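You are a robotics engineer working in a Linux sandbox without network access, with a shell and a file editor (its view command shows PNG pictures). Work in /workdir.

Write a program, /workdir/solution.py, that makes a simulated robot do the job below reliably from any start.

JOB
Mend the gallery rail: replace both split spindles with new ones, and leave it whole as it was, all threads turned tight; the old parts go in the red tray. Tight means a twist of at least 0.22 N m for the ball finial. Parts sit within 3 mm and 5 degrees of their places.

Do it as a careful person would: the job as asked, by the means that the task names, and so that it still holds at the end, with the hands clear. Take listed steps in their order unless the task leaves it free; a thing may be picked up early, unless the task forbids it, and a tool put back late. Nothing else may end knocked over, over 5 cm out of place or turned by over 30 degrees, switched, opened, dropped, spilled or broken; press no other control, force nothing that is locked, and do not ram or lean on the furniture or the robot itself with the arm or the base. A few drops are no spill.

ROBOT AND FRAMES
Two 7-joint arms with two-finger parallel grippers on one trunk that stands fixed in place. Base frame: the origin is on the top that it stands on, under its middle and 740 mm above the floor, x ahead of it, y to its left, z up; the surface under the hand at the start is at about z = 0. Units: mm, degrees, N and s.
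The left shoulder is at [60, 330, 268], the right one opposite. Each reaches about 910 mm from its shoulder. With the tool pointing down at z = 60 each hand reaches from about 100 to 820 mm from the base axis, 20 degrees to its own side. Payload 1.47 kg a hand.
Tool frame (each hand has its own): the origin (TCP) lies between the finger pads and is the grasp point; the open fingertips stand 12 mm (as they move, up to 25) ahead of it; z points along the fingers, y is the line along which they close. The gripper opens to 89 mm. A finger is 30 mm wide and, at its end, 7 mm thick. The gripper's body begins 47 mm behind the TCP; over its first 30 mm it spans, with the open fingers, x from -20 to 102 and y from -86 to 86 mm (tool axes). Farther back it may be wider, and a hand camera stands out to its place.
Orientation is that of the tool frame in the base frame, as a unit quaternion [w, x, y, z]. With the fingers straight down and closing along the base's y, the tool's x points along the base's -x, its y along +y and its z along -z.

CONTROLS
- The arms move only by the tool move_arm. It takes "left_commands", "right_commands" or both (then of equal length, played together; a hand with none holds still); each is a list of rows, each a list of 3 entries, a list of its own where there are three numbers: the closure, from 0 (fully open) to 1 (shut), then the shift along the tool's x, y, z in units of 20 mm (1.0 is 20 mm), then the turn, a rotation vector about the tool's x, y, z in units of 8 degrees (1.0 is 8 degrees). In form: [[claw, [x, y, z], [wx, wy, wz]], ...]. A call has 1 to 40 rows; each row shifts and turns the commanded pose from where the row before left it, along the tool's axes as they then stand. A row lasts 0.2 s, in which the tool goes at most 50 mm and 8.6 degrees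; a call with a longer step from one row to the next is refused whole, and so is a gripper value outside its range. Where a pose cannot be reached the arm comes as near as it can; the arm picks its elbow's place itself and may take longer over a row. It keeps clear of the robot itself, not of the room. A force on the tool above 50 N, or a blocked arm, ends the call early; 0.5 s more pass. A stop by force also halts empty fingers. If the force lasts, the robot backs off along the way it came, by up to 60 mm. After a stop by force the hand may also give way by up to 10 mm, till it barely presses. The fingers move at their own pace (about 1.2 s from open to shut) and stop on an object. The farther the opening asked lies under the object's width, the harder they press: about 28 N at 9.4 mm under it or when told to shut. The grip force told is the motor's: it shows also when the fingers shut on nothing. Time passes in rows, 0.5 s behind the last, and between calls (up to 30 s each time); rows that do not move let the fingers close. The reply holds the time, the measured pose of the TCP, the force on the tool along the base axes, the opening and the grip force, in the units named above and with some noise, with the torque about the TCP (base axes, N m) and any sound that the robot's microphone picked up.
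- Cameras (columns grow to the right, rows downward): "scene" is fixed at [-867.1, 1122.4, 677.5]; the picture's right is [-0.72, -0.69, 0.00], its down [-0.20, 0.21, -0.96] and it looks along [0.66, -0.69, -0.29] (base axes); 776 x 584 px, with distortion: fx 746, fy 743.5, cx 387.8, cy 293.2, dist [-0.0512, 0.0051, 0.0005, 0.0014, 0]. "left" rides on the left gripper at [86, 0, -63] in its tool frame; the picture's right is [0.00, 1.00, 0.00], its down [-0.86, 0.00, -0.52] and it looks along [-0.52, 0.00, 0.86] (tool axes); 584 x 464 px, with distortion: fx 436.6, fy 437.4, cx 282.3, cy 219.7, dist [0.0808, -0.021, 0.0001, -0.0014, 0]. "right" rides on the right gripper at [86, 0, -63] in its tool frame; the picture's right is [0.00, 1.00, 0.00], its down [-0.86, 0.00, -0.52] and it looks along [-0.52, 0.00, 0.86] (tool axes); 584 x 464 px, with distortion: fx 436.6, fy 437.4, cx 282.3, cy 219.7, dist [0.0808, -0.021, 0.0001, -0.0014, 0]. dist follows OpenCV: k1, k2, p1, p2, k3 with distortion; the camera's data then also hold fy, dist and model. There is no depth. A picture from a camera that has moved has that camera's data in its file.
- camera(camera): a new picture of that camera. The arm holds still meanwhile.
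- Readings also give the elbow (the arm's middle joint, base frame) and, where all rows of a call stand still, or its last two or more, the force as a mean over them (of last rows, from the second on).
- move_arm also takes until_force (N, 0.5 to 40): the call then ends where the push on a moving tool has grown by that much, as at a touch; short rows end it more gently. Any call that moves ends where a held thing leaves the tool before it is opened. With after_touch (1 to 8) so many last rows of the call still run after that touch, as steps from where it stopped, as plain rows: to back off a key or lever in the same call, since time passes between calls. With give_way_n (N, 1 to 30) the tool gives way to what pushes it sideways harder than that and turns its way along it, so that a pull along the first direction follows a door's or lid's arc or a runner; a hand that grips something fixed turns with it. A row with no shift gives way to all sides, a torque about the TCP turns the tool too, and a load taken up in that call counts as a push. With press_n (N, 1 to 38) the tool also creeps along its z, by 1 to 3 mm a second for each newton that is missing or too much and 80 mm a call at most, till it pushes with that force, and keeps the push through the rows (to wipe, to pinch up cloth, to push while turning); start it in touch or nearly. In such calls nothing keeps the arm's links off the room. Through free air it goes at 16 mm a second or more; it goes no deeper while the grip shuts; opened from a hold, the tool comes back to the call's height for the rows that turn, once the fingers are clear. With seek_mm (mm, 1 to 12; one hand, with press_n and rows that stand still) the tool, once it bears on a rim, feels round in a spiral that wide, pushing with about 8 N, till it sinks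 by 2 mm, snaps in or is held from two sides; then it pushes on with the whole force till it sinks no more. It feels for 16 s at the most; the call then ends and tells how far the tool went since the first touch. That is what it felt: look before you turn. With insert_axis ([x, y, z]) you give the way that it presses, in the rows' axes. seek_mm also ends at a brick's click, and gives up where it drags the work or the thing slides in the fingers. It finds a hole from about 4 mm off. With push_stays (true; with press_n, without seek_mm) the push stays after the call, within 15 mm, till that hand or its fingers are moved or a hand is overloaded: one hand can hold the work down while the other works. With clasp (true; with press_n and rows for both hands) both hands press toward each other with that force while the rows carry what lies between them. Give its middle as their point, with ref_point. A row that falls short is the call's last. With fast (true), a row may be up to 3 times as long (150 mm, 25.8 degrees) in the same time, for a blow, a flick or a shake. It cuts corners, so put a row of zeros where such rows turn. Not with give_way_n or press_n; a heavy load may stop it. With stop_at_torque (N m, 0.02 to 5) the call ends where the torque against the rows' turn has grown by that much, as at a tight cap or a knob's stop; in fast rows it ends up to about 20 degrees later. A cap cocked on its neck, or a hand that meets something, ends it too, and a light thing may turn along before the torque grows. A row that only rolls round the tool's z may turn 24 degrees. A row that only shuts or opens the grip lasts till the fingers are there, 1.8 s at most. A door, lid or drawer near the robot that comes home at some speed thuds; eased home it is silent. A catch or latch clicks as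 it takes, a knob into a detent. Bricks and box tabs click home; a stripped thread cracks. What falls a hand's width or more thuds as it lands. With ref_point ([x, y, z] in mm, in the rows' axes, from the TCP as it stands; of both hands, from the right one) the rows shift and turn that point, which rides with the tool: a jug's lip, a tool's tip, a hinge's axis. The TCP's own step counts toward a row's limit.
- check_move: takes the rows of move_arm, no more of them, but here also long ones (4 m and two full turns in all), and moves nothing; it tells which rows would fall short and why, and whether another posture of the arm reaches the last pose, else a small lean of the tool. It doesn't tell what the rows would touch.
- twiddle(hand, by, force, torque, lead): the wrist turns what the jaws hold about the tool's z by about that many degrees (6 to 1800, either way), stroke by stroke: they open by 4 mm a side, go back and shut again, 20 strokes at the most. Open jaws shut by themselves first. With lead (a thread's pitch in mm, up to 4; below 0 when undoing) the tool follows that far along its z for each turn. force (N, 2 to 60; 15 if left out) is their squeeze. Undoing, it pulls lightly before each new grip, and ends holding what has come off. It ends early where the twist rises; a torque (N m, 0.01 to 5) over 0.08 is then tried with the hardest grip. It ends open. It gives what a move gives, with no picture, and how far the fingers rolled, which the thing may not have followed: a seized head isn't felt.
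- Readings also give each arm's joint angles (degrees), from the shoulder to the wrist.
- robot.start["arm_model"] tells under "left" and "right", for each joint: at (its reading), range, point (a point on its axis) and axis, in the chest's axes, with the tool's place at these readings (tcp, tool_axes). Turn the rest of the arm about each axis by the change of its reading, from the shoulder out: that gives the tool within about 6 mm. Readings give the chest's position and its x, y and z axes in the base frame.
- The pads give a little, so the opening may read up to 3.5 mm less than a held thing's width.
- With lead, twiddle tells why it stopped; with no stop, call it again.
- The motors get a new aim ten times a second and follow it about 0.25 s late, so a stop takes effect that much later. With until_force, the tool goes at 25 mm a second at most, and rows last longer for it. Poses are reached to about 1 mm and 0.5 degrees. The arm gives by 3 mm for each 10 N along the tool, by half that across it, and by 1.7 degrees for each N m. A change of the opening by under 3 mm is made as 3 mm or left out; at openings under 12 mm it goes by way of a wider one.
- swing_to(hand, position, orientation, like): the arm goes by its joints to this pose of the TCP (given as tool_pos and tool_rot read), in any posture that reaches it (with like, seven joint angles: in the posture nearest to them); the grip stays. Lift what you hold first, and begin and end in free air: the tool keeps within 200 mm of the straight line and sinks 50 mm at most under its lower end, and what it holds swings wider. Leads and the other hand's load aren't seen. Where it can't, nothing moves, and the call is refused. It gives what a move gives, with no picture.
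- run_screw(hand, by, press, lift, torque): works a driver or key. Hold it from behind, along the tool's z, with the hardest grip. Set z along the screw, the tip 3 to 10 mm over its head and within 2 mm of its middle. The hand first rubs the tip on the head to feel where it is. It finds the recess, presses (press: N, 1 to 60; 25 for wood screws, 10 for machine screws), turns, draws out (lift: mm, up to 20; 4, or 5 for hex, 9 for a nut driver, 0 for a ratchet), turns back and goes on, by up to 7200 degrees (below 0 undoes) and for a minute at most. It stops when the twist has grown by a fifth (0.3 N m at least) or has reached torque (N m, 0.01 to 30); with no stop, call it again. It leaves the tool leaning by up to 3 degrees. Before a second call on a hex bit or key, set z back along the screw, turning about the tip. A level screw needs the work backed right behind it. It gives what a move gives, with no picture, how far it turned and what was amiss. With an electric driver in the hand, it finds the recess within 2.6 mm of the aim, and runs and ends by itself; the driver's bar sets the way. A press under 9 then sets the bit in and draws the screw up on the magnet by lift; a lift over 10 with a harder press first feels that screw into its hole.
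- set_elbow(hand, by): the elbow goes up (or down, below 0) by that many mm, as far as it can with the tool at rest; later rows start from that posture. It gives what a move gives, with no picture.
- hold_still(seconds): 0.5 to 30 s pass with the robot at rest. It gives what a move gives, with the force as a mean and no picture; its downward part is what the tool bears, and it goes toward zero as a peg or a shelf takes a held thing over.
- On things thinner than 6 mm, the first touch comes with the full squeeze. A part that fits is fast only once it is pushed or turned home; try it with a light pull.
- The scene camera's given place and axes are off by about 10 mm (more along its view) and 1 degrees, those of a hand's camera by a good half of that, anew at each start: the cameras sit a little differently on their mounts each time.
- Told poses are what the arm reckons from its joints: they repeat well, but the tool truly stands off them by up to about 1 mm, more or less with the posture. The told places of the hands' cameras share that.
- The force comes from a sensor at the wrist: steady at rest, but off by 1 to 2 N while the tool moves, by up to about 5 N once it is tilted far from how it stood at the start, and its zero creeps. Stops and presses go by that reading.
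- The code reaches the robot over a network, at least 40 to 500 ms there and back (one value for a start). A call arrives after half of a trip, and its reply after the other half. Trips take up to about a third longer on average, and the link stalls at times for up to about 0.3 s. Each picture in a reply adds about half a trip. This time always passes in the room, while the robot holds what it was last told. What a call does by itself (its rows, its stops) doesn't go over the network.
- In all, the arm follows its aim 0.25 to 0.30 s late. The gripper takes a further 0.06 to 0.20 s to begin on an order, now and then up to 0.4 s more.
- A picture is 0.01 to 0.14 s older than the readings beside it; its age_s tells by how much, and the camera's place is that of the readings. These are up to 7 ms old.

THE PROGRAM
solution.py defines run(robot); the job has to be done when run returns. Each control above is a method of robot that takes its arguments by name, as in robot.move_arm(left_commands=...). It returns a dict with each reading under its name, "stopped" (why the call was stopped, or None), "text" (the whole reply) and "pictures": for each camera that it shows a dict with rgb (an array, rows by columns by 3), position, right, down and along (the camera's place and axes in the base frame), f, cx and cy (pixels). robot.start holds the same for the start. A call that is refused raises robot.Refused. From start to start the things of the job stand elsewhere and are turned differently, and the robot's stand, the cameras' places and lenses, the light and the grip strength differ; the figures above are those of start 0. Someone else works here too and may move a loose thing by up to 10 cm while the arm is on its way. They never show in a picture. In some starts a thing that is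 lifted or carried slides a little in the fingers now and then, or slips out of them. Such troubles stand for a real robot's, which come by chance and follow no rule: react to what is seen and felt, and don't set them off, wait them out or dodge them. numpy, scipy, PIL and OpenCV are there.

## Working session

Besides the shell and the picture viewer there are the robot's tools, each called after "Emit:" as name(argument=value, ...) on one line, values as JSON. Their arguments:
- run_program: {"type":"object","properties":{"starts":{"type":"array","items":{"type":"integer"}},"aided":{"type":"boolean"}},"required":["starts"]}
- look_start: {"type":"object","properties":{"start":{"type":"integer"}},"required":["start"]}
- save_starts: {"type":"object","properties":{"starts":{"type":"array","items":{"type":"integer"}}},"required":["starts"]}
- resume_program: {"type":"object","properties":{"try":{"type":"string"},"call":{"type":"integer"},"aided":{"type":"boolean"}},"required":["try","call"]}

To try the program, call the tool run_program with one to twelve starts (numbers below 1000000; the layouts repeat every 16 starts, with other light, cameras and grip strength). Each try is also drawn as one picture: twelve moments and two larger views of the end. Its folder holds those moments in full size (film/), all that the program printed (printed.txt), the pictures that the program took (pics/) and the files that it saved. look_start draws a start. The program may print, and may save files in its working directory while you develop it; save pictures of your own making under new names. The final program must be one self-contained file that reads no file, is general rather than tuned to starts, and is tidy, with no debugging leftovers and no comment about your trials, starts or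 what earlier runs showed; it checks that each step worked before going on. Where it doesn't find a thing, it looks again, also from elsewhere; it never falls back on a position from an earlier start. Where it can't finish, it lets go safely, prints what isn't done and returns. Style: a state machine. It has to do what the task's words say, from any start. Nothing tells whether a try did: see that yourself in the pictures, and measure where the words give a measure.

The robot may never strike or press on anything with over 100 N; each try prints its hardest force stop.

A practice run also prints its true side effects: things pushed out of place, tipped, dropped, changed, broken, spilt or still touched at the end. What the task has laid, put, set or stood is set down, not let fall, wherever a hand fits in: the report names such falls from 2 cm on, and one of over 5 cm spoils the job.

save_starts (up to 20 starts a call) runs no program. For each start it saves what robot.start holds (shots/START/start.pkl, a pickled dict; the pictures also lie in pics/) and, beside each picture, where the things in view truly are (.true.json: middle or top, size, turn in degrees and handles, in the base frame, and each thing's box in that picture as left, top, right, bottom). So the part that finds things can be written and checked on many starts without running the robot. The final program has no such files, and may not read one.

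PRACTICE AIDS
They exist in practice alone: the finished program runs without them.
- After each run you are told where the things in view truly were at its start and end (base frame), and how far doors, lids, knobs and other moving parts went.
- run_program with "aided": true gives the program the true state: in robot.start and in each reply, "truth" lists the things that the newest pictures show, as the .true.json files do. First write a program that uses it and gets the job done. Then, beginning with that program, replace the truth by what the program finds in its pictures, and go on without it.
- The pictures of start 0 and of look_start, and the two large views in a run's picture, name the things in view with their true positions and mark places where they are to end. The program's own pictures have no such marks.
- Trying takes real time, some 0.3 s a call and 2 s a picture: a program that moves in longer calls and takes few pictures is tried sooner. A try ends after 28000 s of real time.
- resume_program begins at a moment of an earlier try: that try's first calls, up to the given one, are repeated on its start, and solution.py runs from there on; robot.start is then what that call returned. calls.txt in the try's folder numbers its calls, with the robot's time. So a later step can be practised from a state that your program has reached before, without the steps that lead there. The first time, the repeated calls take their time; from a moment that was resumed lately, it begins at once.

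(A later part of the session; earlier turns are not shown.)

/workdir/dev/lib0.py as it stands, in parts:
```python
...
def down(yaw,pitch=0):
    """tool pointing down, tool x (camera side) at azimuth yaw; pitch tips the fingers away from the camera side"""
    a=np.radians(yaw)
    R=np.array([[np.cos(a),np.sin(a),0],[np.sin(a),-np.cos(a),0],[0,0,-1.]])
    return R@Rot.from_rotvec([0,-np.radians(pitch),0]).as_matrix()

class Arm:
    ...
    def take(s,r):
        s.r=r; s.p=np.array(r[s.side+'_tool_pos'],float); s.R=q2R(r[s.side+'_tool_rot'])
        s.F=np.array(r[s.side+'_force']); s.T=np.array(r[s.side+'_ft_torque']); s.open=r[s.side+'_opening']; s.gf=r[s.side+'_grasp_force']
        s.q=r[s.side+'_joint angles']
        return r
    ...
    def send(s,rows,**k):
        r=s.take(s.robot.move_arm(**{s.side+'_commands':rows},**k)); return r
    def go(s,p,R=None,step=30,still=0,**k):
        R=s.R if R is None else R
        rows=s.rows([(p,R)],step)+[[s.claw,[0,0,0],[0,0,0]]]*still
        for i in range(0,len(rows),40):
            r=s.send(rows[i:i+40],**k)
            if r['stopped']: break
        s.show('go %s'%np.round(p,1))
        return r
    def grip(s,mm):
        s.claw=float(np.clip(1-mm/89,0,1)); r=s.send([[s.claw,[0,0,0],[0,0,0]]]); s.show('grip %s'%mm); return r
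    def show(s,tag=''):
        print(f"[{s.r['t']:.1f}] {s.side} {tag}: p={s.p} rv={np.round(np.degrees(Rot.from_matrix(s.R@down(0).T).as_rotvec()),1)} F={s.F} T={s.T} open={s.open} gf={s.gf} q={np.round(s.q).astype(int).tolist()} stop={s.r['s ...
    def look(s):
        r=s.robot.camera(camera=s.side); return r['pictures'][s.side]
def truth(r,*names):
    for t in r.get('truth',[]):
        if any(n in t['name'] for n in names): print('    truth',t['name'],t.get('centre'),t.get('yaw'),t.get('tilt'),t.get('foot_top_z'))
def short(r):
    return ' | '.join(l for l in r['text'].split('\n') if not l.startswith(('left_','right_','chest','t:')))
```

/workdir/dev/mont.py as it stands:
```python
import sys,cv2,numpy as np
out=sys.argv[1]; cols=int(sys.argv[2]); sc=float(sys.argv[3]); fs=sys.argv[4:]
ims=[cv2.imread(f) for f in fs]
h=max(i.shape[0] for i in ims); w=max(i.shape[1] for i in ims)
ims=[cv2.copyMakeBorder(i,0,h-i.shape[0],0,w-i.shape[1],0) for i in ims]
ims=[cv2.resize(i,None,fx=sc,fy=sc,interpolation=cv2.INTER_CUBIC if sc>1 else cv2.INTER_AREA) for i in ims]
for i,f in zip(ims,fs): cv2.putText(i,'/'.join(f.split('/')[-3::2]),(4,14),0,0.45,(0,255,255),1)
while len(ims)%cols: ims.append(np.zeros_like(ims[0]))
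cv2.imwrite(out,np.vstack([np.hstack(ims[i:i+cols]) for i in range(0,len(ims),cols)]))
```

View /workdir/view/m.png

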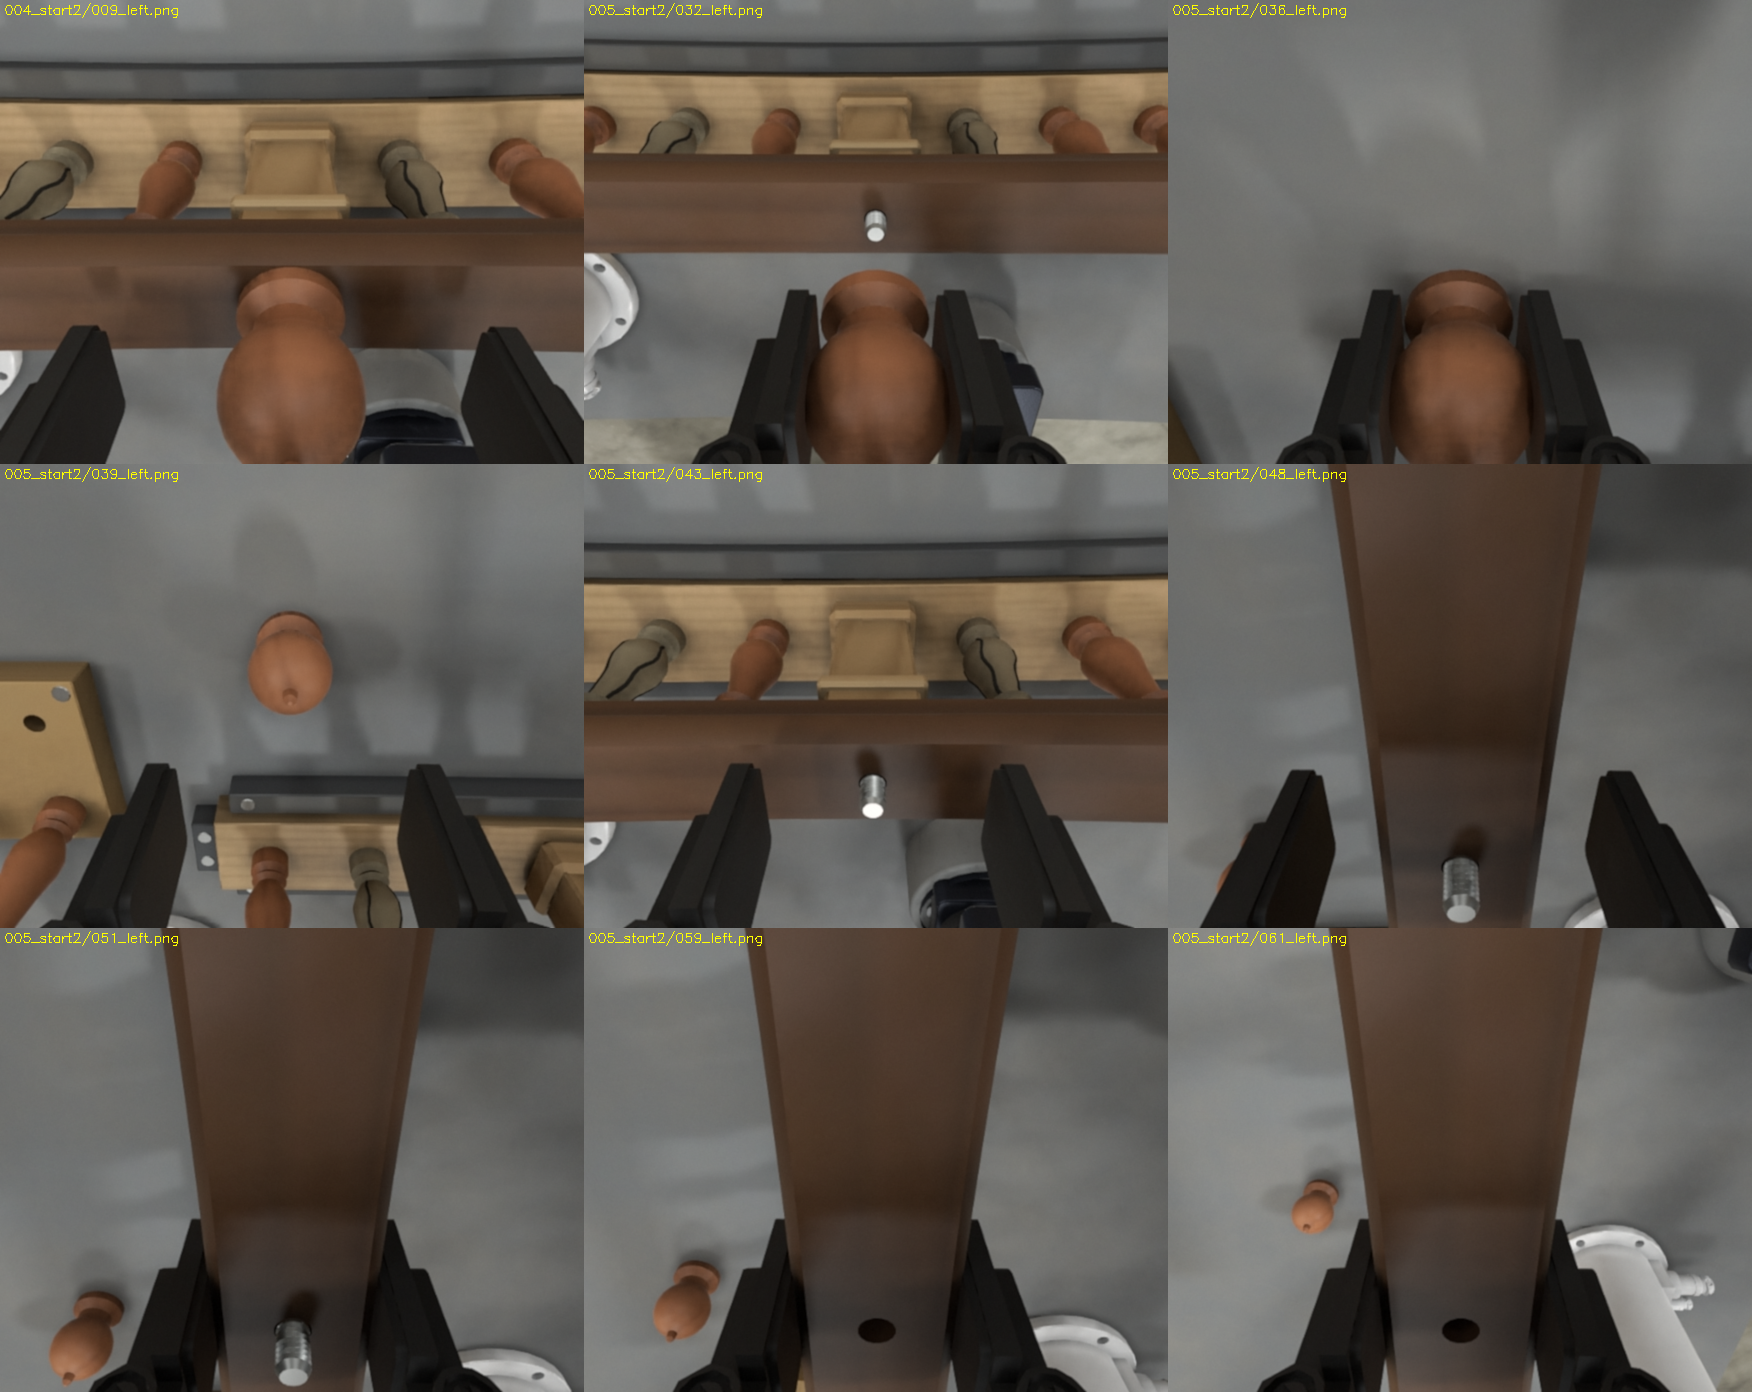

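```bash
cd /workdir; sed -n 48,58p runs/005_start2/calls.txt; cat > dev/e4.py <<'EOF'
def run(robot):
    L=Arm(robot,'left'); Rr=Arm(robot,'right'); L.claw=1.
    Rr.go([330,-200,250],down(180))
    Rr.go([330,-200,250],down(90))
    Rr.go([330,-200,200],down(0))
    Rr.go([330,-100,150],down(0,40)); Rr.look()
    Rr.go([330,-100,130],down(0,65)); Rr.look()
    Rr.go([330,-250,300],down(0))
    L.go([330,0,260],down(-90))
    L.go([330,0,40],down(-90))
    L.go([330,0,15],down(-90),step=2,until_force=3); print(short(L.r)); L.look()
    L.grip(70)
    L.go([330,0,200],down(-90)); truth(robot.camera(camera='left'),'handrail')
    L.go([260,75,240],down(0)); L.look()
    L.grip(38)
    L.go([205,185,160],down(0)); L.look()
    L.go([205,185,112],down(0),step=5); L.look()
    L.grip(0); L.look()
    for z in [115,120,126,140]:
        L.go([205,185,z],down(0),step=2,still=3)
    L.look()
    L.go([205,185,250],down(0)); L.look()
    L.go([300,0,250],down(0))
    Rr.go([300,-130,200],down(-90,0))
    Rr.go([300,-90,140],down(-90,55)); Rr.look()
EOF
cat dev/lib0.py dev/e4.py > solution.py
```

```text
48 286.3 s camera
49 289.8 s move_arm
50 289.9 s camera
51 292.2 s move_arm
52 295.4 s move_arm
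53 296.5 s move_arm
54 297.3 s move_arm
55 297.4 s camera
56 298.3 s move_arm
57 298.5 s camera
```

Emit:
resume_program(try="005_start2", call=49, aided=true)

```text
start 2: the program ran to its end; ended at 342 s after 35 calls; force stops 0; side effects: gallery split1 is still touched; picture: runs/006_start2/film.png
truly, at the start (base frame, mm): turned spindle middle [205.0, 240.0, 67.0], turned -90.0 degrees; turned spindle middle [242.0, 403.0, 65.0], turned -90.0 degrees; turned spindle middle [205.0, 130.0, 67.0], turned -90.0 degrees; turned spindle middle [242.0, 347.0, 65.0], turned -90.0 degrees; turned spindle middle [205.0, -35.0, 67.0], turned -90.0 degrees; turned spindle middle [205.0, -90.0, 67.0], turned -90.0 degrees; handrail middle [205.0, 75.0, 122.0], turned -90.0 degrees; ball finial middle [205.0, 75.0, 157.0], turned -90.0 degrees; split spindle middle [205.0, 185.0, 67.0], turned -90.0 degrees; split spindle middle [205.0, 20.0, 67.0], turned -90.0 degrees; scrap tray top [275.0, -245.0, 4.0], turned -90.0 degrees; gallery rail base middle [205.0, 75.0, 72.0], turned -90.0 degrees; red tray middle [275.0, -245.0, 20.0], turned -90.0 degrees
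truly, at the end (base frame, mm): turned spindle middle [204.0, 240.0, 67.0], turned -90.0 degrees; turned spindle middle [242.0, 403.0, 65.0], turned -90.0 degrees; turned spindle middle [204.0, 131.0, 67.0], turned -90.0 degrees; turned spindle middle [242.0, 347.0, 65.0], turned -90.0 degrees; turned spindle middle [204.0, -34.0, 67.0], turned -90.0 degrees; turned spindle middle [204.0, -89.0, 67.0], turned -90.0 degrees; handrail middle [330.0, 1.0, 30.0], turned -90.0 degrees; ball finial middle [330.0, 229.0, 25.0], turned -89.0 degrees; split spindle middle [298.0, -1.0, 204.0], turned -90.0 degrees; split spindle middle [204.0, 21.0, 67.0], turned -90.0 degrees; scrap tray top [275.0, -245.0, 4.0], turned -90.0 degrees; red tray middle [275.0, -245.0, 20.0], turned -90.0 degrees; gallery rail base middle [204.0, 76.0, 72.0], turned -90.0 degrees; rail leaflet middle [602.0, -294.0, 133.0], turned -94.0 degrees
 0.   -0.03 -0.01] open=70.3 gf=0.1 q=[38, -7, 12, 129, 2, 57, -41] stop=None pics=[]
    truth handrail [330.0, 1.0, 30.0] -90.0 6 [0.0, 61.0]
[315.5] left go [260  75 240]: p=[259.6  74.7 239.3] rv=[0.1 0.1 0.1] F=[-0.2 -0.2 -0.3] T=[ 0.04 -0.01  0.  ] open=70.3 gf=0.0 q=[28, -31, 21, 142, 11, 68, 42] stop=None pics=[]
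[317.1] left grip 38: p=[259.9  75.  239.4] rv=[0.2 0.2 0. ] F=[-0.1  0.2 -0.1] T=[-0.02 -0.02  0.  ] open=38.4 gf=0.2 q=[28, -31, 21, 142, 11, 68, 42] stop=None pics=[]
[318.9] left go [205 185 160]: p=[205.4 184.8 159.3] rv=[-0.2  0.   0. ] F=[-0.2  0.5  0.5] T=[-0.05  0.01 -0.01] open=38.4 gf=0.0 q=[32, -58, 13, 170, 12, 67, 34] stop=None pics=[]
[321.8] left go [205 185 112]: p=[205.6 184.6 112.2] rv=[-0.2  0.   0. ] F=[0.4 0.3 0. ] T=[-0.03  0.07  0.  ] open=38.4 gf=0.0 q=[33, -52, 15, 176, 14, 56, 34] stop=None pics=[]
[323.4] left grip 0: p=[205.5 184.6 112.2] rv=[-0.3  0.   0. ] F=[ 0.3  0.2 -0.2] T=[-0.03  0.04  0.  ] open=18.8 gf=28.3 q=[33, -52, 15, 176, 14, 56, 34] stop=None pics=[]
[325.3] left go [205 185 115]: p=[205.1 184.5 115.4] rv=[ 0.2 -0.1  0. ] F=[ 0.4 -0.6 -0.2] T=[-0.1  -0.08 -0.01] open=18.5 gf=27.8 q=[33, -53, 15, 176, 14, 57, 35] stop=None pics=[]
[327.1] left go [205 185 120]: p=[205.2 185.1 119.8] rv=[-0.2  0.   0. ] F=[ 0.7  0.5 -0.7] T=[-0.02 -0.1   0.  ] open=18.5 gf=28.1 q=[33, -54, 15, 175, 14, 58, 34] stop=None pics=[]
[329.2] left go [205 185 126]: p=[204.7 185.6 125.8] rv=[0.2 0.3 0. ] F=[-0.5  0.2 -0.1] T=[-0.02 -0.07  0.  ] open=18.5 gf=28.0 q=[33, -54, 14, 174, 14, 60, 34] stop=None pics=[]
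[332.1] left go [205 185 140]: p=[204.7 184.8 140.2] rv=[-0.2 -0.1  0. ] F=[-0.1  0.3 -0.4] T=[-0.03 -0.01  0.  ] open=18.5 gf=27.6 q=[33, -56, 14, 173, 13, 63, 34] stop=None pics=[]
[333.7] left go [205 185 250]: p=[204.5 184.6 249.6] rv=[ 0.2 -0.3  0. ] F=[-0.4  0.   0.1] T=[ 0.01 -0.07  0.01] open=18.5 gf=27.7 q=[30, -59, 11, 156, 9, 83, 34] stop=None pics=[]
[336.1] left go [300   0 250]: p=[299.4  -1.4 249.3] rv=[ 0.1  0.2 -0.1] F=[-0.4  0.4 -0.4] T=[-0.05 -0.05  0.01] open=18.5 gf=28.0 q=[25, -14, 26, 126, 7, 66, 48] stop=None pics=[]
[339.1] right go [ 300 -130  200]: p=[ 299.8 -129.4  199.9] rv=[ -0.3  -0.3 -90.3] F=[-0.3  0.5  0.1] T=[-0.08 -0.04  0.  ] open=88.8 gf=0.0 q=[-39, -71, 58, 144, 53, 92, 82] stop=None pics=[]
[341.6] right go [300 -90 140]: p=[299.  -90.  140.2] rv=[ 42.8  43.2 -82.3] F=[-1.4 -0.9 -5.1] T=[ 0.76 -0.13 -0.12] open=88.8 gf=0.1 q=[-25, -31, 44, 167, 90, 72, 44] stop=None pics=[]
```

```bash
cd /workdir; python3 dev/mont.py view/m.png 3 1 $(ls runs/006_start2/pics/*right.png | tail -3) $(ls runs/006_start2/pics/*left.png | tail -6)
```

```text
(no output)
```

View /workdir/view/m.png

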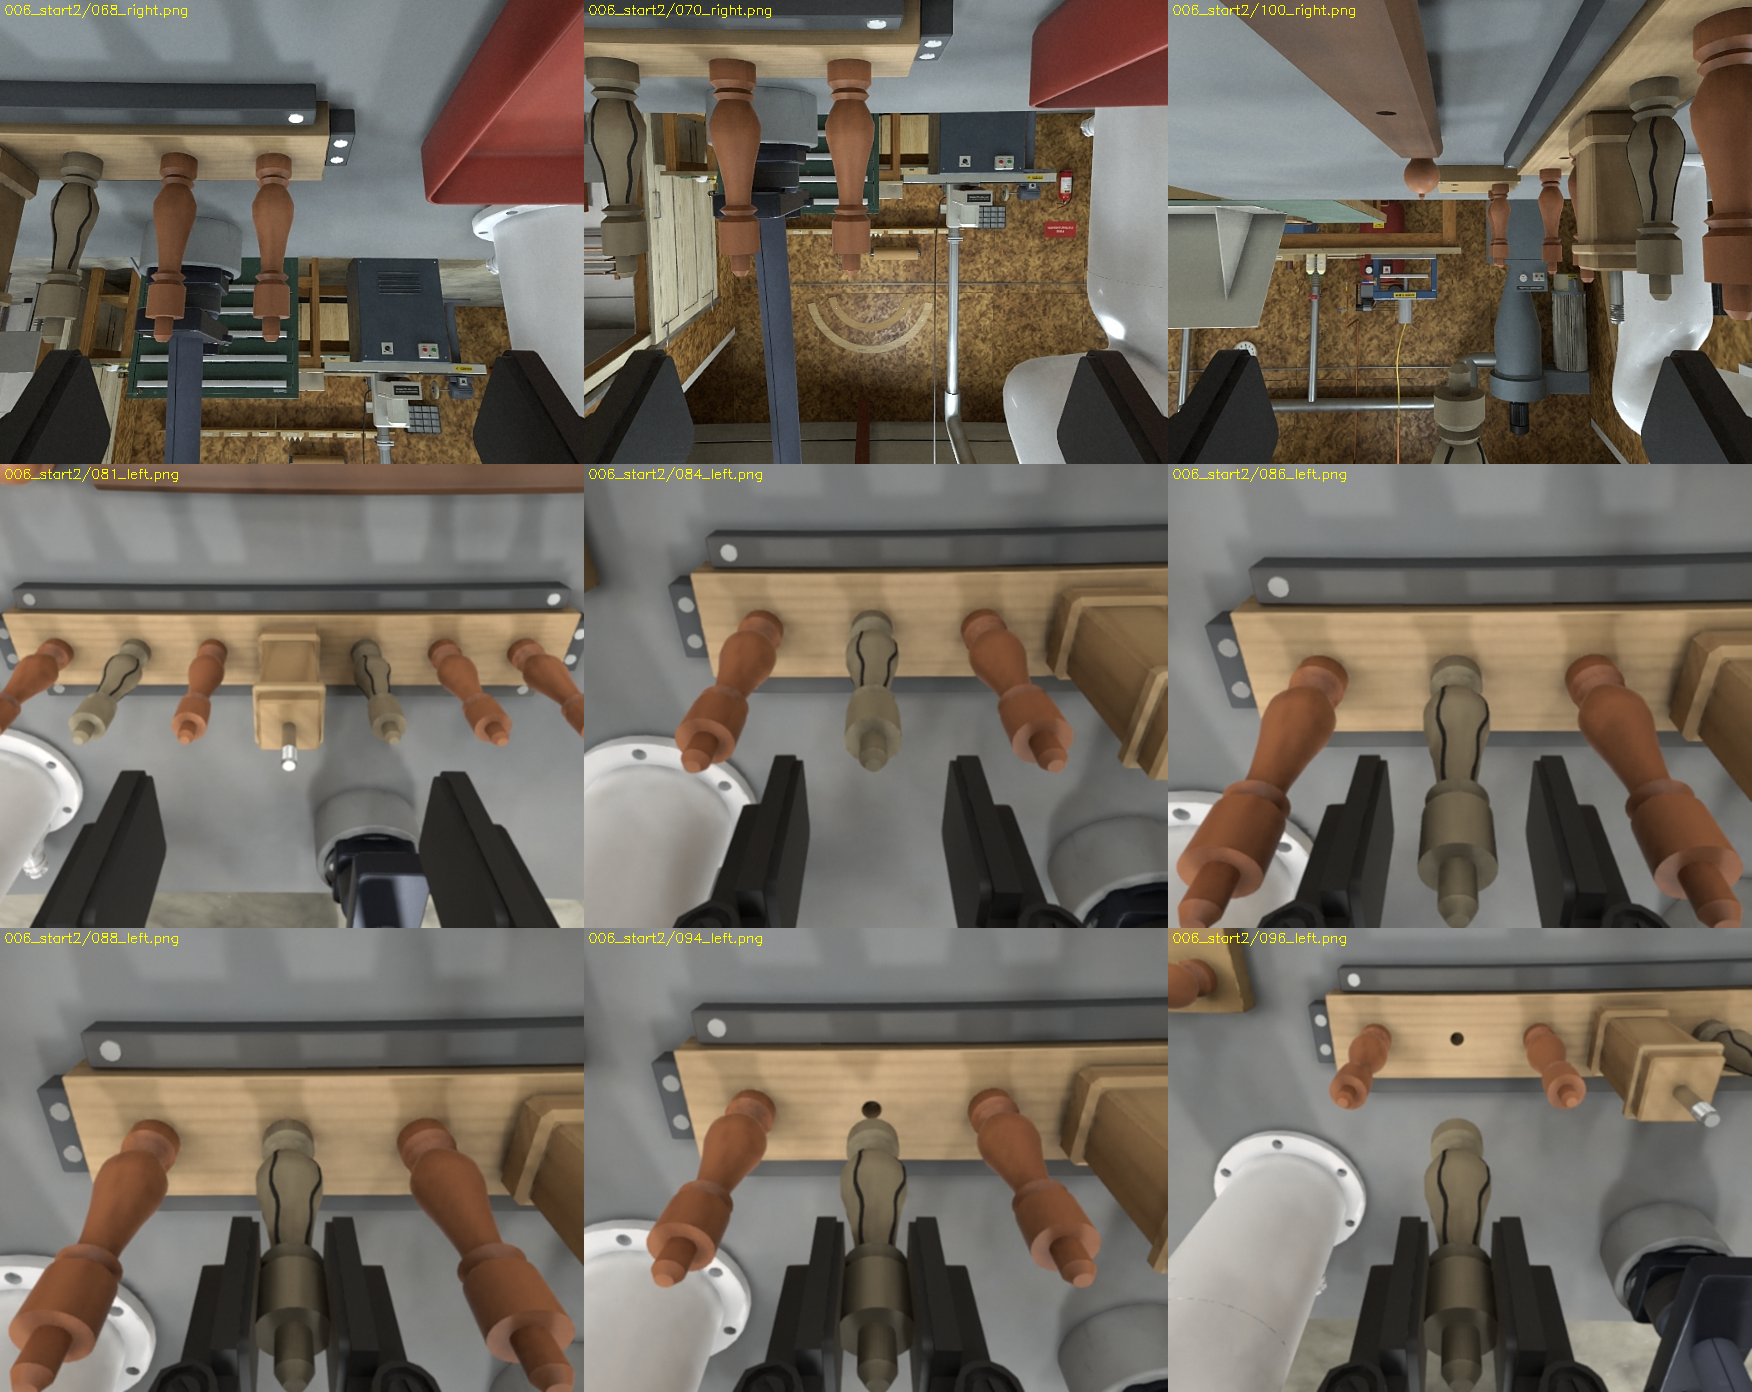

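```bash
cd /workdir; head -9 runs/006_start2/printed.txt | cut -c1-220; cat > dev/kin.py <<'EOF'
import numpy as np, pickle
from scipy.spatial.transform import Rotation as Rot
from scipy.optimize import least_squares
exec(open('/workdir/dev/lib0.py').read())
d=pickle.load(open('/workdir/shots/2/start.pkl','rb'))
def fk(side,q,pts=False):
    m=d['arm_model'][side]; R=np.eye(3); t=np.zeros(3); P=[]
    for a,p,q0,qi in zip(m['axis'],m['point'],m['at'],q):
        a=np.array(a);a=a/np.linalg.norm(a);p=np.array(p)
        P.append(R@p+t+[0,0,268])
        Ri=Rot.from_rotvec(a*np.radians(qi-q0)).as_matrix()
        t=t+R@(p-Ri@p); R=R@Ri
    out=R@np.array(m['tcp'])+t+[0,0,268], R@np.array(m['tool_axes']).T
    return (out+(P,)) if pts else out
def ik(side,p,R,q0,w=0.02):
    m=d['arm_model'][side]; lo,hi=np.array(m['range']).T
    def f(q):
        pp,RR=fk(side,q)
        return np.r_[pp-p,np.degrees(Rot.from_matrix(RR@R.T).as_rotvec())*3,w*(q-q0)]
    s=least_squares(f,np.clip(q0,lo+1,hi-1),bounds=(lo,hi)); return s.x,np.linalg.norm(s.fun[:6])
if __name__=='__main__':
    np.set_printoptions(precision=1,suppress=True)
    print(fk('left',[33,-52,15,176,14,56,34],True))
    print(fk('right',[-25,-31,44,167,90,72,44],True))
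    for p in [(242,347,110),(242,303,110),(242,247,110),(205,240,112),(205,-80,112),(230,-310,60),(275,-345,60)]:
        for R,n in [(down(0),'d'),(down(0,20),'p20'),(down(0,-20),'p-20')]:
            print(p,n,*ik('left',np.array(p),R,np.array([20,-50,0,170,0,60,20.])))
EOF
python3 dev/kin.py
```

```text
[291.4] right go [ 330 -200  250]: p=[ 330.1 -200.   249.6] rv=[  0.2   0.  180. ] F=[-0.1  0.2 -0.2] T=[-0.04 -0.03 -0.01] open=88.8 gf=0.0 q=[24, -35, 2, 144, 1, 71, -155] stop=None pics=[]
[294.5] right go [ 330 -200  250]: p=[ 329.8 -199.7  249.7] rv=[-0.1  0.1 90.1] F=[-0.5  0.3  0. ] T=[-0.05 -0.09  0.  ] open=88.8 gf=0.1 q=[3, -37, 19, 144, 12, 72, -76] stop=None pics=[]
[297.6] right go [ 330 -200  200]: p=[ 330.5 -200.2  200.4] rv=[-0.1 -0.1  0. ] F=[-0.5  0.   0.4] T=[-0.01 -0.09 -0.01] open=88.8 gf=0.1 q=[-18, -42, 38, 150, 27, 68, 2] stop=None pics=[]
[299.4] right go [ 330 -100  150]: p=[330.1 -99.4 150.9] rv=[ 0.4 40.  -0.1] F=[-0.8  2.3  0. ] T=[-0.24 -0.11  0.17] open=88.8 gf=0.2 q=[-23, 20, 55, 118, 6, 84, 33] stop=None pics=[]
[301.1] right go [ 330 -100  130]: p=[330.  -99.9 130.3] rv=[-0.2 64.8  0. ] F=[-1.7  3.4 -0.3] T=[-0.19 -0.09  0.4 ] open=88.8 gf=0.0 q=[-14, 44, 46, 102, 5, 102, 38] stop=None pics=[]
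[303.7] right go [ 330 -250  300]: p=[ 330.1 -251.3  299.5] rv=[ 0.3 -0.3  0. ] F=[-0.1  0.9 -0.2] T=[-0.13 -0.03  0.01] open=88.8 gf=0.0 q=[-29, -48, 30, 138, 23, 86, -9] stop=None pics=[]
[305.4] left go [330   0 260]: p=[330.9   0.4 260. ] rv=[ -0.1  -0.3 -89.8] F=[-0.1  0.2 -1.7] T=[-0.02 -0.02  0.01] open=38.9 gf=26.9 q=[40, -10, 10, 122, 2, 67, -41] stop=None pics=[]
[307.7] left go [330   0  40]: p=[330.2   0.   41.5] rv=[ -0.5  -0.6 -89.8] F=[ 0.4 -0.2  0.6] T=[-0.23  0.02  0.03] open=38.9 gf=27.8 q=[39, 12, 11, 138, -4, 30, -37] stop=None pics=[]
[308.7] left go [330   0  15]: p=[3.299e+02 1.000e-01 4.150e+01] rv=[ -0.1  -0.3 -89.8] F=[-0.2  0.2 -1.7] T=[-0.03 -0.04  0.  ] open=38.9 gf=27.6 q=[40, 12, 11, 138, -4, 30, -36] stop=stopped in row 2 (left hand): the f
(array([206.4, 186.3, 111.4]), array([[ 1., -0.,  0.],
       [-0., -1.,  0.],
       [ 0., -0., -1.]]), [array([ 60., 330., 268.]), array([ 60., 330., 268.]), array([-133.7,  455.7,  448.4]), array([-114.9,  427.4,  488.3]), array([143.7, 228.2, 358.4]), array([143.7, 228.2, 358.4]), array([206.4, 185.7, 261.2])])
(array([292.1, -87.7, 136.8]), array([[-0. , -1. , -0. ],
       [-0.6, -0. ,  0.8],
       [-0.8,  0. , -0.6]]), [array([  60., -330.,  268.]), array([  60., -330.,  268.]), array([ -76.8, -266.2,  519.1]), array([ -32. , -246.9,  538.6]), array([ 245.7, -259.4,  324.1]), array([ 245.7, -259.4,  324.1]), array([ 295.6, -210.4,  222.6])])
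(242, 347, 110) d [  3.  -61.3 -11.7 179.8 -11.7  61.5   3. ] 0.008762818000273636
(242, 347, 110) p20 [  9.8 -32.2 -14.4 164.3  -8.7  67.4   3.6] 0.006107290343130994
(242, 347, 110) p-20 [  41.4 -116.   -58.9  181.   -66.9  105.9   39.3] 27.491156994562193
(242, 303, 110) d [ 12.2 -60.2  -5.4 179.8  -5.4  60.4  12.2] 0.005486741522906353
(242, 303, 110) p20 [ 15.1 -31.5  -9.6 164.3  -2.6  66.7   9.2] 0.005509244431369715
(242, 303, 110) p-20 [  66.8 -116.   -55.3  181.   -69.3  111.8   62.3] 25.243987841779695
(242, 247, 110) d [ 22.8 -53.1   2.2 177.4   2.1  55.7  23. ] 0.0021078089488052437
(242, 247, 110) p20 [ 21.5 -28.2  -3.6 162.5   5.   64.7  15.7] 0.0055583833702188
(242, 247, 110) p-20 [  92.  -116.   -57.5  181.   -76.6  117.2   84.6] 12.035100907482983
(205, 240, 112) d [ 18.5 -68.6  18.8 181.   18.9  67.7  18.1] 0.10947702258774963
(205, 240, 112) p20 [ 24.  -37.3  -1.8 168.    7.   68.   19. ] 0.0032846487829779557
(205, 240, 112) p-20 [   5.1 -116.    65.1  181.    59.1  100.6    3.1] 23.46470305648983
(205, -80, 112) d [ 48.    3.6  22.5 133.9  -2.   42.8  72. ] 0.018902931125207793
(205, -80, 112) p20 [ 44.1   9.9  19.1 125.8  17.7  55.4  51.7] 0.014941254402448133
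(205, -80, 112) p-20 [-15.  -46.1  91.9 136.7  39.7  44.1  49.6] 0.017586382973315964
(230, -310, 60) d [72.9 48.6  3.3 73.4 -2.9 58.  76.6] 0.045188133788871106
(230, -310, 60) p20 [63.1 56.5 10.6 60.6 10.5 70.7 65.5] 0.07133715263077493
(230, -310, 60) p-20 [ 84.5  46.5  -5.3  79.6 -20.2  52.5  93.1] 0.035556467452522986
(275, -345, 60) d [71.7 62.7  1.5 48.1 -1.4 69.2 72.8] 0.1085517397231713
(275, -345, 60) p20 [62.8 77.3 16.9 23.3  2.  85.5 67.6] 8.394740060024231
(275, -345, 60) p-20 [ 81.9  57.   -7.2  61.6 -15.9  58.4  86.1] 0.05695094050519167
```

```bash
cd /workdir; cat > dev/cam0.py <<'EOF'
import json,cv2,numpy as np
def load(f):
    c=json.load(open(f.replace('.png','.json'))); c['rgb']=cv2.imread(f)[...,::-1].copy(); return c
def proj(c,P):
    R=np.array([c['right'],c['down'],c['along']]); X=(np.asarray(P,float)-c['position'])@R.T
    x,y=X[...,0]/X[...,2],X[...,1]/X[...,2]; k1,k2,p1,p2,k3=c['dist']; r=x*x+y*y; g=1+k1*r+k2*r*r+k3*r**3
    return np.stack([c['cx']+c['f']*(x*g+2*p1*x*y+p2*(r+2*x*x)),c['cy']+c['fy']*(y*g+p1*(r+2*y*y)+2*p2*x*y)],-1)
def rect(c,o,u,v,nu,nv,s,grid=10):
    a,b=np.meshgrid(np.arange(nu*s)/s,np.arange(nv*s)/s)
    P=np.array(o)+a[...,None]*np.array(u)+b[...,None]*np.array(v); m=proj(c,P).astype(np.float32)
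    im=cv2.remap(c['rgb'],m[...,0],m[...,1],cv2.INTER_CUBIC)[...,::-1].copy()
    for i in range(0,nu,grid):
        im[::3,i*s]=(0,255,255); cv2.putText(im,'%g'%(np.dot(o,np.abs(u))+i*np.sum(u)),(i*s+2,12),0,0.35,(0,255,255))
    for i in range(0,nv,grid):
        im[i*s,::3]=(0,255,255); cv2.putText(im,'%g'%(np.dot(o,np.abs(v))+i*np.sum(v)),(2,i*s+12),0,0.35,(0,255,255))
    return im
EOF
cat > dev/e5.py <<'EOF'
def run(robot):
    L=Arm(robot,'left'); Rr=Arm(robot,'right'); L.claw=1.
    L.go([330,200,300],down(-90))
    Rr.go([330,-200,250],down(180))
    Rr.go([330,-200,250],down(90))
    Rr.go([330,-200,200],down(0))
    Rr.go([330,-90,150],down(0,40))
    Rr.go([290,-90,100],down(0,52)); Rr.look()
    Rr.go([300,75,110],down(0,52)); Rr.look()
    for i in range(4):
        Rr.send([[0,[0,0,0],[0,0,0]]]); Rr.show('zero')
    for i in range(6):
        Rr.go([300,75,150],down(0,30))
EOF
cat dev/lib0.py dev/e5.py > solution.py
```

```text
(no output)
```

Emit:
resume_program(try="005_start2", call=49, aided=false)

```text
start 2: the program ran to its end; ended at 314 s after 19 calls; force stops 0; side effects: gallery top is still touched; picture: runs/007_start2/film.png
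truly, at the start (base frame, mm): turned spindle middle [205.0, 240.0, 67.0], turned -90.0 degrees; turned spindle middle [242.0, 403.0, 65.0], turned -90.0 degrees; turned spindle middle [205.0, 130.0, 67.0], turned -90.0 degrees; turned spindle middle [242.0, 347.0, 65.0], turned -90.0 degrees; turned spindle middle [205.0, -35.0, 67.0], turned -90.0 degrees; turned spindle middle [205.0, -90.0, 67.0], turned -90.0 degrees; handrail middle [205.0, 75.0, 122.0], turned -90.0 degrees; ball finial middle [205.0, 75.0, 157.0], turned -90.0 degrees; split spindle middle [205.0, 185.0, 67.0], turned -90.0 degrees; split spindle middle [205.0, 20.0, 67.0], turned -90.0 degrees; scrap tray top [275.0, -245.0, 4.0], turned -90.0 degrees; gallery rail base middle [205.0, 75.0, 72.0], turned -90.0 degrees; red tray middle [275.0, -245.0, 20.0], turned -90.0 degrees
truly, at the end (base frame, mm): turned spindle middle [205.0, 240.0, 67.0], turned -90.0 degrees; turned spindle middle [242.0, 403.0, 65.0], turned -90.0 degrees; turned spindle middle [205.0, 130.0, 67.0], turned -90.0 degrees; turned spindle middle [242.0, 347.0, 65.0], turned -90.0 degrees; turned spindle middle [204.0, -35.0, 67.0], turned -90.0 degrees; turned spindle middle [204.0, -90.0, 67.0], turned -90.0 degrees; handrail middle [326.0, 200.0, 290.0], turned -93.0 degrees; ball finial middle [330.0, 229.0, 25.0], turned -89.0 degrees; split spindle middle [205.0, 185.0, 67.0], turned -90.0 degrees; split spindle middle [205.0, 20.0, 67.0], turned -90.0 degrees; scrap tray top [275.0, -245.0, 4.0], turned -90.0 degrees; gallery rail base middle [205.0, 75.0, 72.0], turned -90.0 degrees; red tray middle [275.0, -245.0, 20.0], turned -90.0 degrees
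] stop=None pics=[]
[299.6] right go [ 330 -200  200]: p=[ 330.3 -199.4  200.5] rv=[ 0.   0.1 -0.2] F=[-0.3  0.3 -0.3] T=[-0.05 -0.05  0.01] open=88.8 gf=0.2 q=[-18, -42, 39, 150, 27, 68, 2] stop=None pics=[]
[301.3] right go [330 -90 150]: p=[330.  -89.6 150.7] rv=[-0.1 39.7  0.4] F=[-1.3  2.6  0.5] T=[-0.27 -0.22  0.19] open=88.8 gf=0.0 q=[-21, 20, 55, 117, 6, 84, 34] stop=None pics=[]
[302.5] right go [290 -90 100]: p=[288.9 -90.4 100. ] rv=[ 0.4 52.2  0. ] F=[-1.7  3.  -0.1] T=[-0.24 -0.16  0.29] open=88.8 gf=0.0 q=[-18, 32, 52, 120, 5, 83, 36] stop=None pics=[]
[304.6] right go [300  75 110]: p=[300.3  74.9 109.4] rv=[-0.5 52.   0. ] F=[-1.5  2.6 -0.1] T=[-0.22 -0.16  0.24] open=88.8 gf=0.0 q=[6, 50, 49, 92, 4, 86, 53] stop=None pics=[]
[305.6] right zero: p=[300.2  75.  109.5] rv=[-0.2 52.   0. ] F=[-1.7  2.7  0.1] T=[-0.23 -0.19  0.27] open=88.8 gf=0.0 q=[6, 50, 50, 92, 4, 85, 53] stop=None pics=[]
[306.5] right zero: p=[300.2  75.  109.5] rv=[-0.2 52.   0. ] F=[-1.7  2.7  0.1] T=[-0.23 -0.19  0.27] open=88.8 gf=0.0 q=[6, 50, 50, 92, 4, 85, 53] stop=None pics=[]
[307.4] right zero: p=[300.2  75.  109.5] rv=[-0.2 52.   0. ] F=[-1.8  2.8  0.1] T=[-0.23 -0.2   0.27] open=88.8 gf=0.0 q=[6, 50, 50, 92, 4, 85, 53] stop=None pics=[]
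[308.2] right zero: p=[300.2  75.  109.5] rv=[-0.2 52.   0. ] F=[-1.7  2.7  0. ] T=[-0.22 -0.17  0.26] open=88.8 gf=0.1 q=[6, 50, 50, 92, 4, 85, 53] stop=None pics=[]
[309.5] right go [300  75 150]: p=[302.7  73.4 148.7] rv=[-0.1 31.  -0.3] F=[ 3.3  2.1 -2.8] T=[-0.3   0.58  0.11] open=88.8 gf=0.1 q=[3, 31, 53, 105, 1, 74, 56] stop=None pics=[]
[310.3] right go [300  75 150]: p=[301.3  74.2 150. ] rv=[ 0.1 30.9 -0.2] F=[ 5.9  2.1 -3. ] T=[-0.31  0.95  0.09] open=88.8 gf=0.1 q=[3, 30, 53, 106, 1, 73, 56] stop=None pics=[]
[311.2] right go [300  75 150]: p=[300.6  75.1 150.3] rv=[ 0.5 30.3 -0.1] F=[ 7.6  1.1 -2.9] T=[-0.18  1.16  0.04] open=88.8 gf=0.1 q=[3, 30, 53, 106, 2, 72, 55] stop=None pics=[]
[312.1] right go [300  75 150]: p=[300.7  74.9 150.5] rv=[ 0.2 29.9  0.1] F=[ 8.1 -0.1 -2.9] T=[ 0.    1.24 -0.03] open=88.8 gf=0.1 q=[3, 30, 53, 106, 1, 73, 55] stop=None pics=[]
[312.9] right go [300  75 150]: p=[300.2  74.7 150. ] rv=[ 0.1 30.  -0.3] F=[ 8.3 -0.3 -2.4] T=[ 0.07  1.25 -0.05] open=88.8 gf=0.1 q=[3, 30, 53, 106, 1, 73, 56] stop=None pics=[]
[313.8] right go [300  75 150]: p=[300.2  75.3 149.5] rv=[ 0.2 30.3  0.3] F=[ 7.8 -1.  -2.1] T=[ 0.15  1.17 -0.06] open=88.8 gf=0.1 q=[3, 30, 53, 106, 1, 73, 55] stop=None pics=[]
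```

```bash
cd /workdir; python3 -c "
import sys,glob; sys.path.insert(0,'dev')
from cam0 import *
fs=sorted(glob.glob('runs/007_start2/pics/*right.png'))[-2:]
a=rect(load(fs[0]),[204.5,-120,130],[0,1,0],[0,0,-1],60,130,8)
b=rect(load(fs[1]),[205,40,150],[0,1,0],[0,0,-1],70,130,8)
c=load(sorted(glob.glob('runs/003_start2/pics/*left.png'))[2])
c=rect(c,[205,45,200],[0,1,0],[0,0,-1],60,130,8)
cv2.imwrite('view/m.png',np.hstack([a,b,c]))
"
```

```text
(no output)
```

View /workdir/view/m.png

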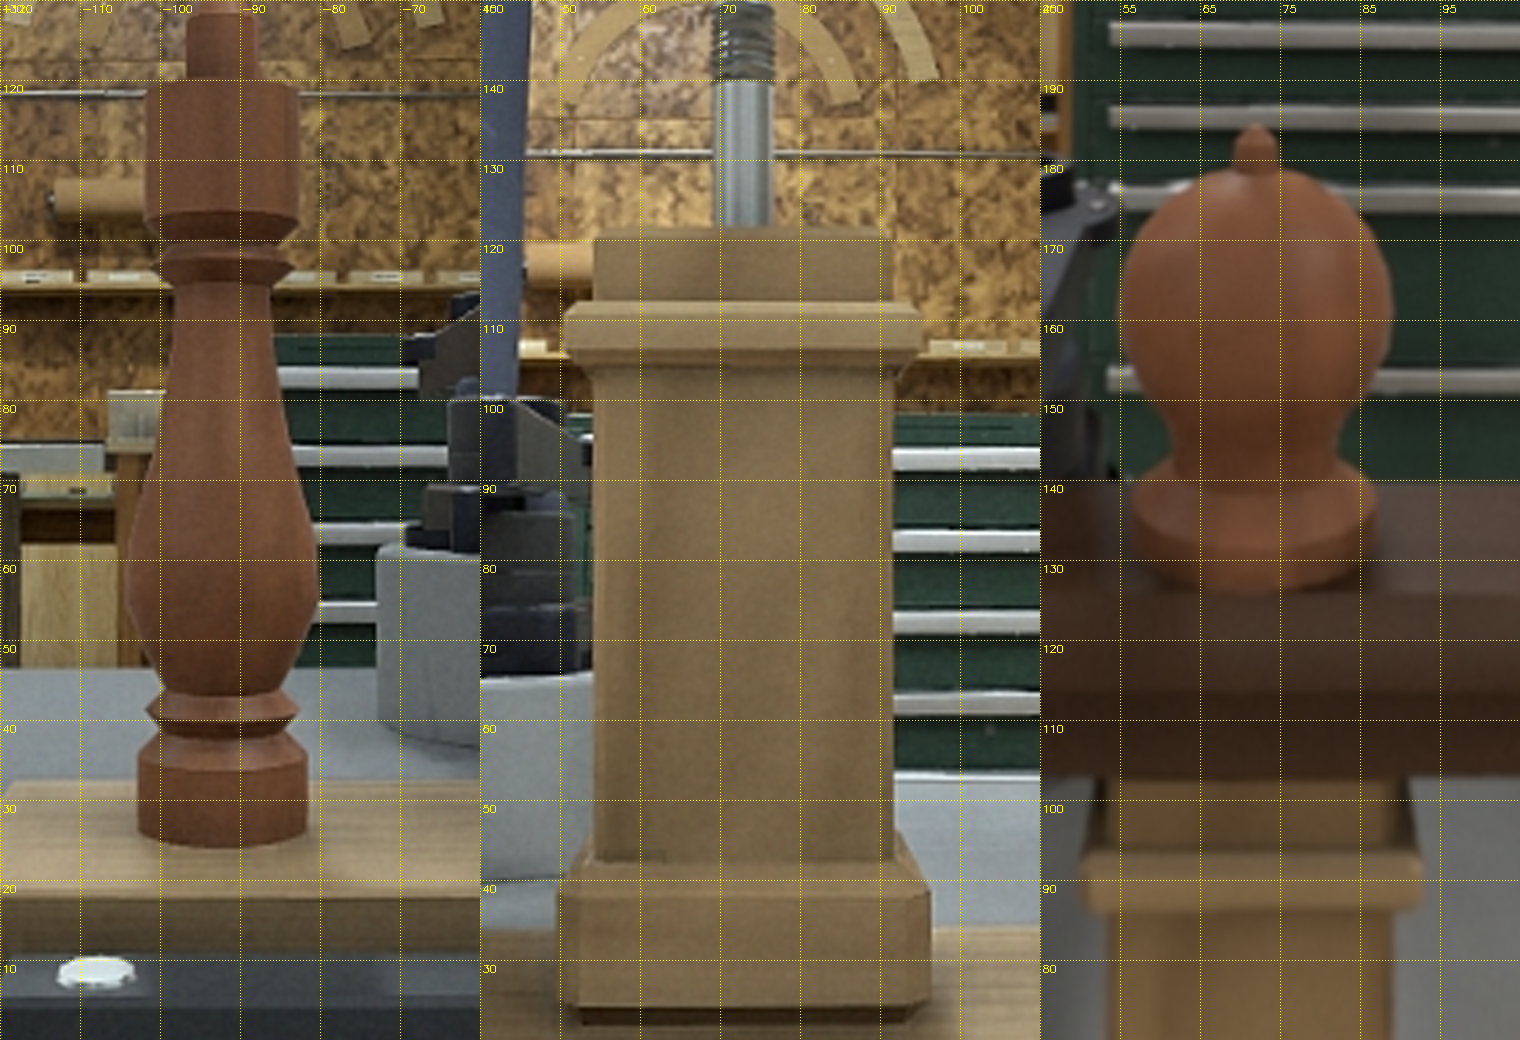

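```bash
cd /workdir; cat > dev/a1.py <<'EOF'
class Stop(Exception): pass
_send=Arm.send
def send(s,rows,**k):
    r=_send(s,rows,**k)
    t=short(r)
    if t: print('   NOTE',s.side,r['t'],t)
    if r['stopped'] and not k: raise Stop(r['stopped'])
    return r
Arm.send=send
def where(r,name): return [np.array(t['centre']) for t in r['truth'] if t['name']==name]
def alltruth(r,tag):
    print('  T',tag,[(t['name'][:9],t['centre'],t['yaw'],t['tilt']) for t in r['truth'] if 'centre' in t])
def run(robot):
    L=Arm(robot,'left'); Rr=Arm(robot,'right')
    try: job(robot,L,Rr)
    except Stop as e:
        print('STOPPED',e); robot.hold_still(seconds=2); L.look(); Rr.look(); alltruth(robot.camera(camera='scene'),'end')
def job(robot,L,Rr):
    cx,cy,_=where(robot.start,'ball finial')[0]
    Rr.go([Rr.p[0],Rr.p[1],400],down(180)); Rr.go([330,-400,400],down(90)); Rr.go([330,-400,400],down(0))
    L.go([L.p[0],L.p[1],400],down(180)); L.go([330,cy+200,380],down(270)); L.go([330,cy+200,380],down(0))
    def survey(A,tag):
        r=robot.camera(camera=A.side); alltruth(r,tag); return r
    L.look()
    L.go([330,cy,380],down(0)); L.look(); Rr.look()
    L.go([cx+70,cy,280],down(0)); L.look()
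    L.go([cx,cy,230],down(0)); L.grip(60)
    L.go([cx,cy,163],down(0),step=10)
    for i in range(3):
        r=L.take(robot.twiddle(hand='left',by=-1800,force=30,lead=-1.25)); L.show('tw'); print(short(r))
        if r['stopped'] and 'off' in r['stopped']: break
    L.claw=1.
    L.go([cx,cy,215],down(0),step=10); survey(L,'finial up')
    fp=[400,cy+230]
    L.go(fp+[215],down(0)); L.go(fp+[45],down(0)); survey(L,'finial low')
    L.go(fp+[20],down(0),step=2,until_force=3); L.grip(60); L.go(fp+[200],down(0))
    L.go([cx,cy,200],down(-90)); L.go([cx,cy,133],down(-90),step=10); L.grip(0)
    L.go([cx,cy,180],down(-90),step=5); survey(L,'rail up')
    L.go([325,cy,180],down(-90)); L.go([325,cy,35],down(-90)); survey(L,'rail low')
    L.go([325,cy,10],down(-90),step=2,until_force=3); L.grip(60); L.go([325,cy,250],down(-90))
    L.go([330,cy+330,330],down(0))
    for k,dy in enumerate([-55,110]):
        Rr.grip(38); R=down(0,55); g=np.array([cx,cy+dy,104.])
        Rr.go([330,cy-200,300],down(0,30)); Rr.go(g-R[:,2]*60+[0,0,60],R); Rr.go(g-R[:,2]*60,R); Rr.go(g+[0,0,0]-R[:,2]*6,R,step=10); Rr.grip(0)
        Rr.go(Rr.p+[0,0,30],R,step=5); Rr.go(Rr.p+[40,0,120],R); r=survey(Rr,'split up')
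        t=where(r,'red tray')[0]; tp=np.array([t[0]+40,t[1]+(25 if k else -25),0])
        Rr.go(tp+[0,0,250],down(90,0)); Rr.go(tp+[0,0,200],down(180,-20)); Rr.go(tp+[0,0,60],down(180,-20)); survey(Rr,'split low')
        Rr.go(tp+[0,0,15],down(180,-20),step=2,until_force=2); Rr.grip(38); Rr.go(tp+[0,0,250],down(180,0)); survey(Rr,'laid'); Rr.go([330,cy-250,300],down(90,0))
    Rr.go([330,-400,400],down(0))
    for sy,dy in [(272,-55),(328,110)]:
        R=down(0,20); L.grip(38)
        L.go([242,cy+sy,190],R); L.go([242,cy+sy,108],R,step=10); L.grip(0)
        L.go([242,cy+sy,135],R,step=5); L.go([242,cy+sy,260],R); survey(L,'new up')
        L.go([cx,cy+dy,260],R); L.go([cx,cy+dy,128],R); survey(L,'new low')
        L.go([cx,cy+dy,104],R,step=2,until_force=5); L.grip(38); L.go([cx,cy+dy,220],R); survey(L,'new in')
    L.grip(70)
    L.go([325,cy,200],down(-90)); r=survey(L,'rail?'); h=where(r,'handrail')[0]
    L.go([h[0],h[1],26],down(-90),step=15); L.grip(0); L.go([h[0],h[1],190],down(-90)); L.go([cx,cy,190],down(-90)); L.go([cx,cy,174],down(-90),step=5); survey(L,'rail over')
    L.go([cx,cy,130],down(-90),step=2,until_force=6); survey(L,'rail on'); L.grip(70); L.go([cx,cy,220],down(-90))
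    L.go(fp+[200],down(0)); r=survey(L,'finial?'); f=where(r,'ball finial')[0]
    L.go([f[0],f[1],31],down(0),step=15); L.grip(0); L.go([f[0],f[1],200],down(0)); L.go([cx,cy,200],down(0)); survey(L,'finial over'); L.go([cx,cy,180],down(0),step=5)
    L.go([cx,cy,160],down(0),step=1,until_force=3)
    for i in range(3):
        r=L.take(robot.twiddle(hand='left',by=1800,force=30,lead=1.25,torque=0.35)); L.show('tw'); print(short(r))
        if r['stopped']: break
    L.grip(70); L.go([cx,cy,280],down(0)); survey(L,'done')
EOF
cat dev/lib0.py dev/a1.py > solution.py
```

```text
(no output)
```

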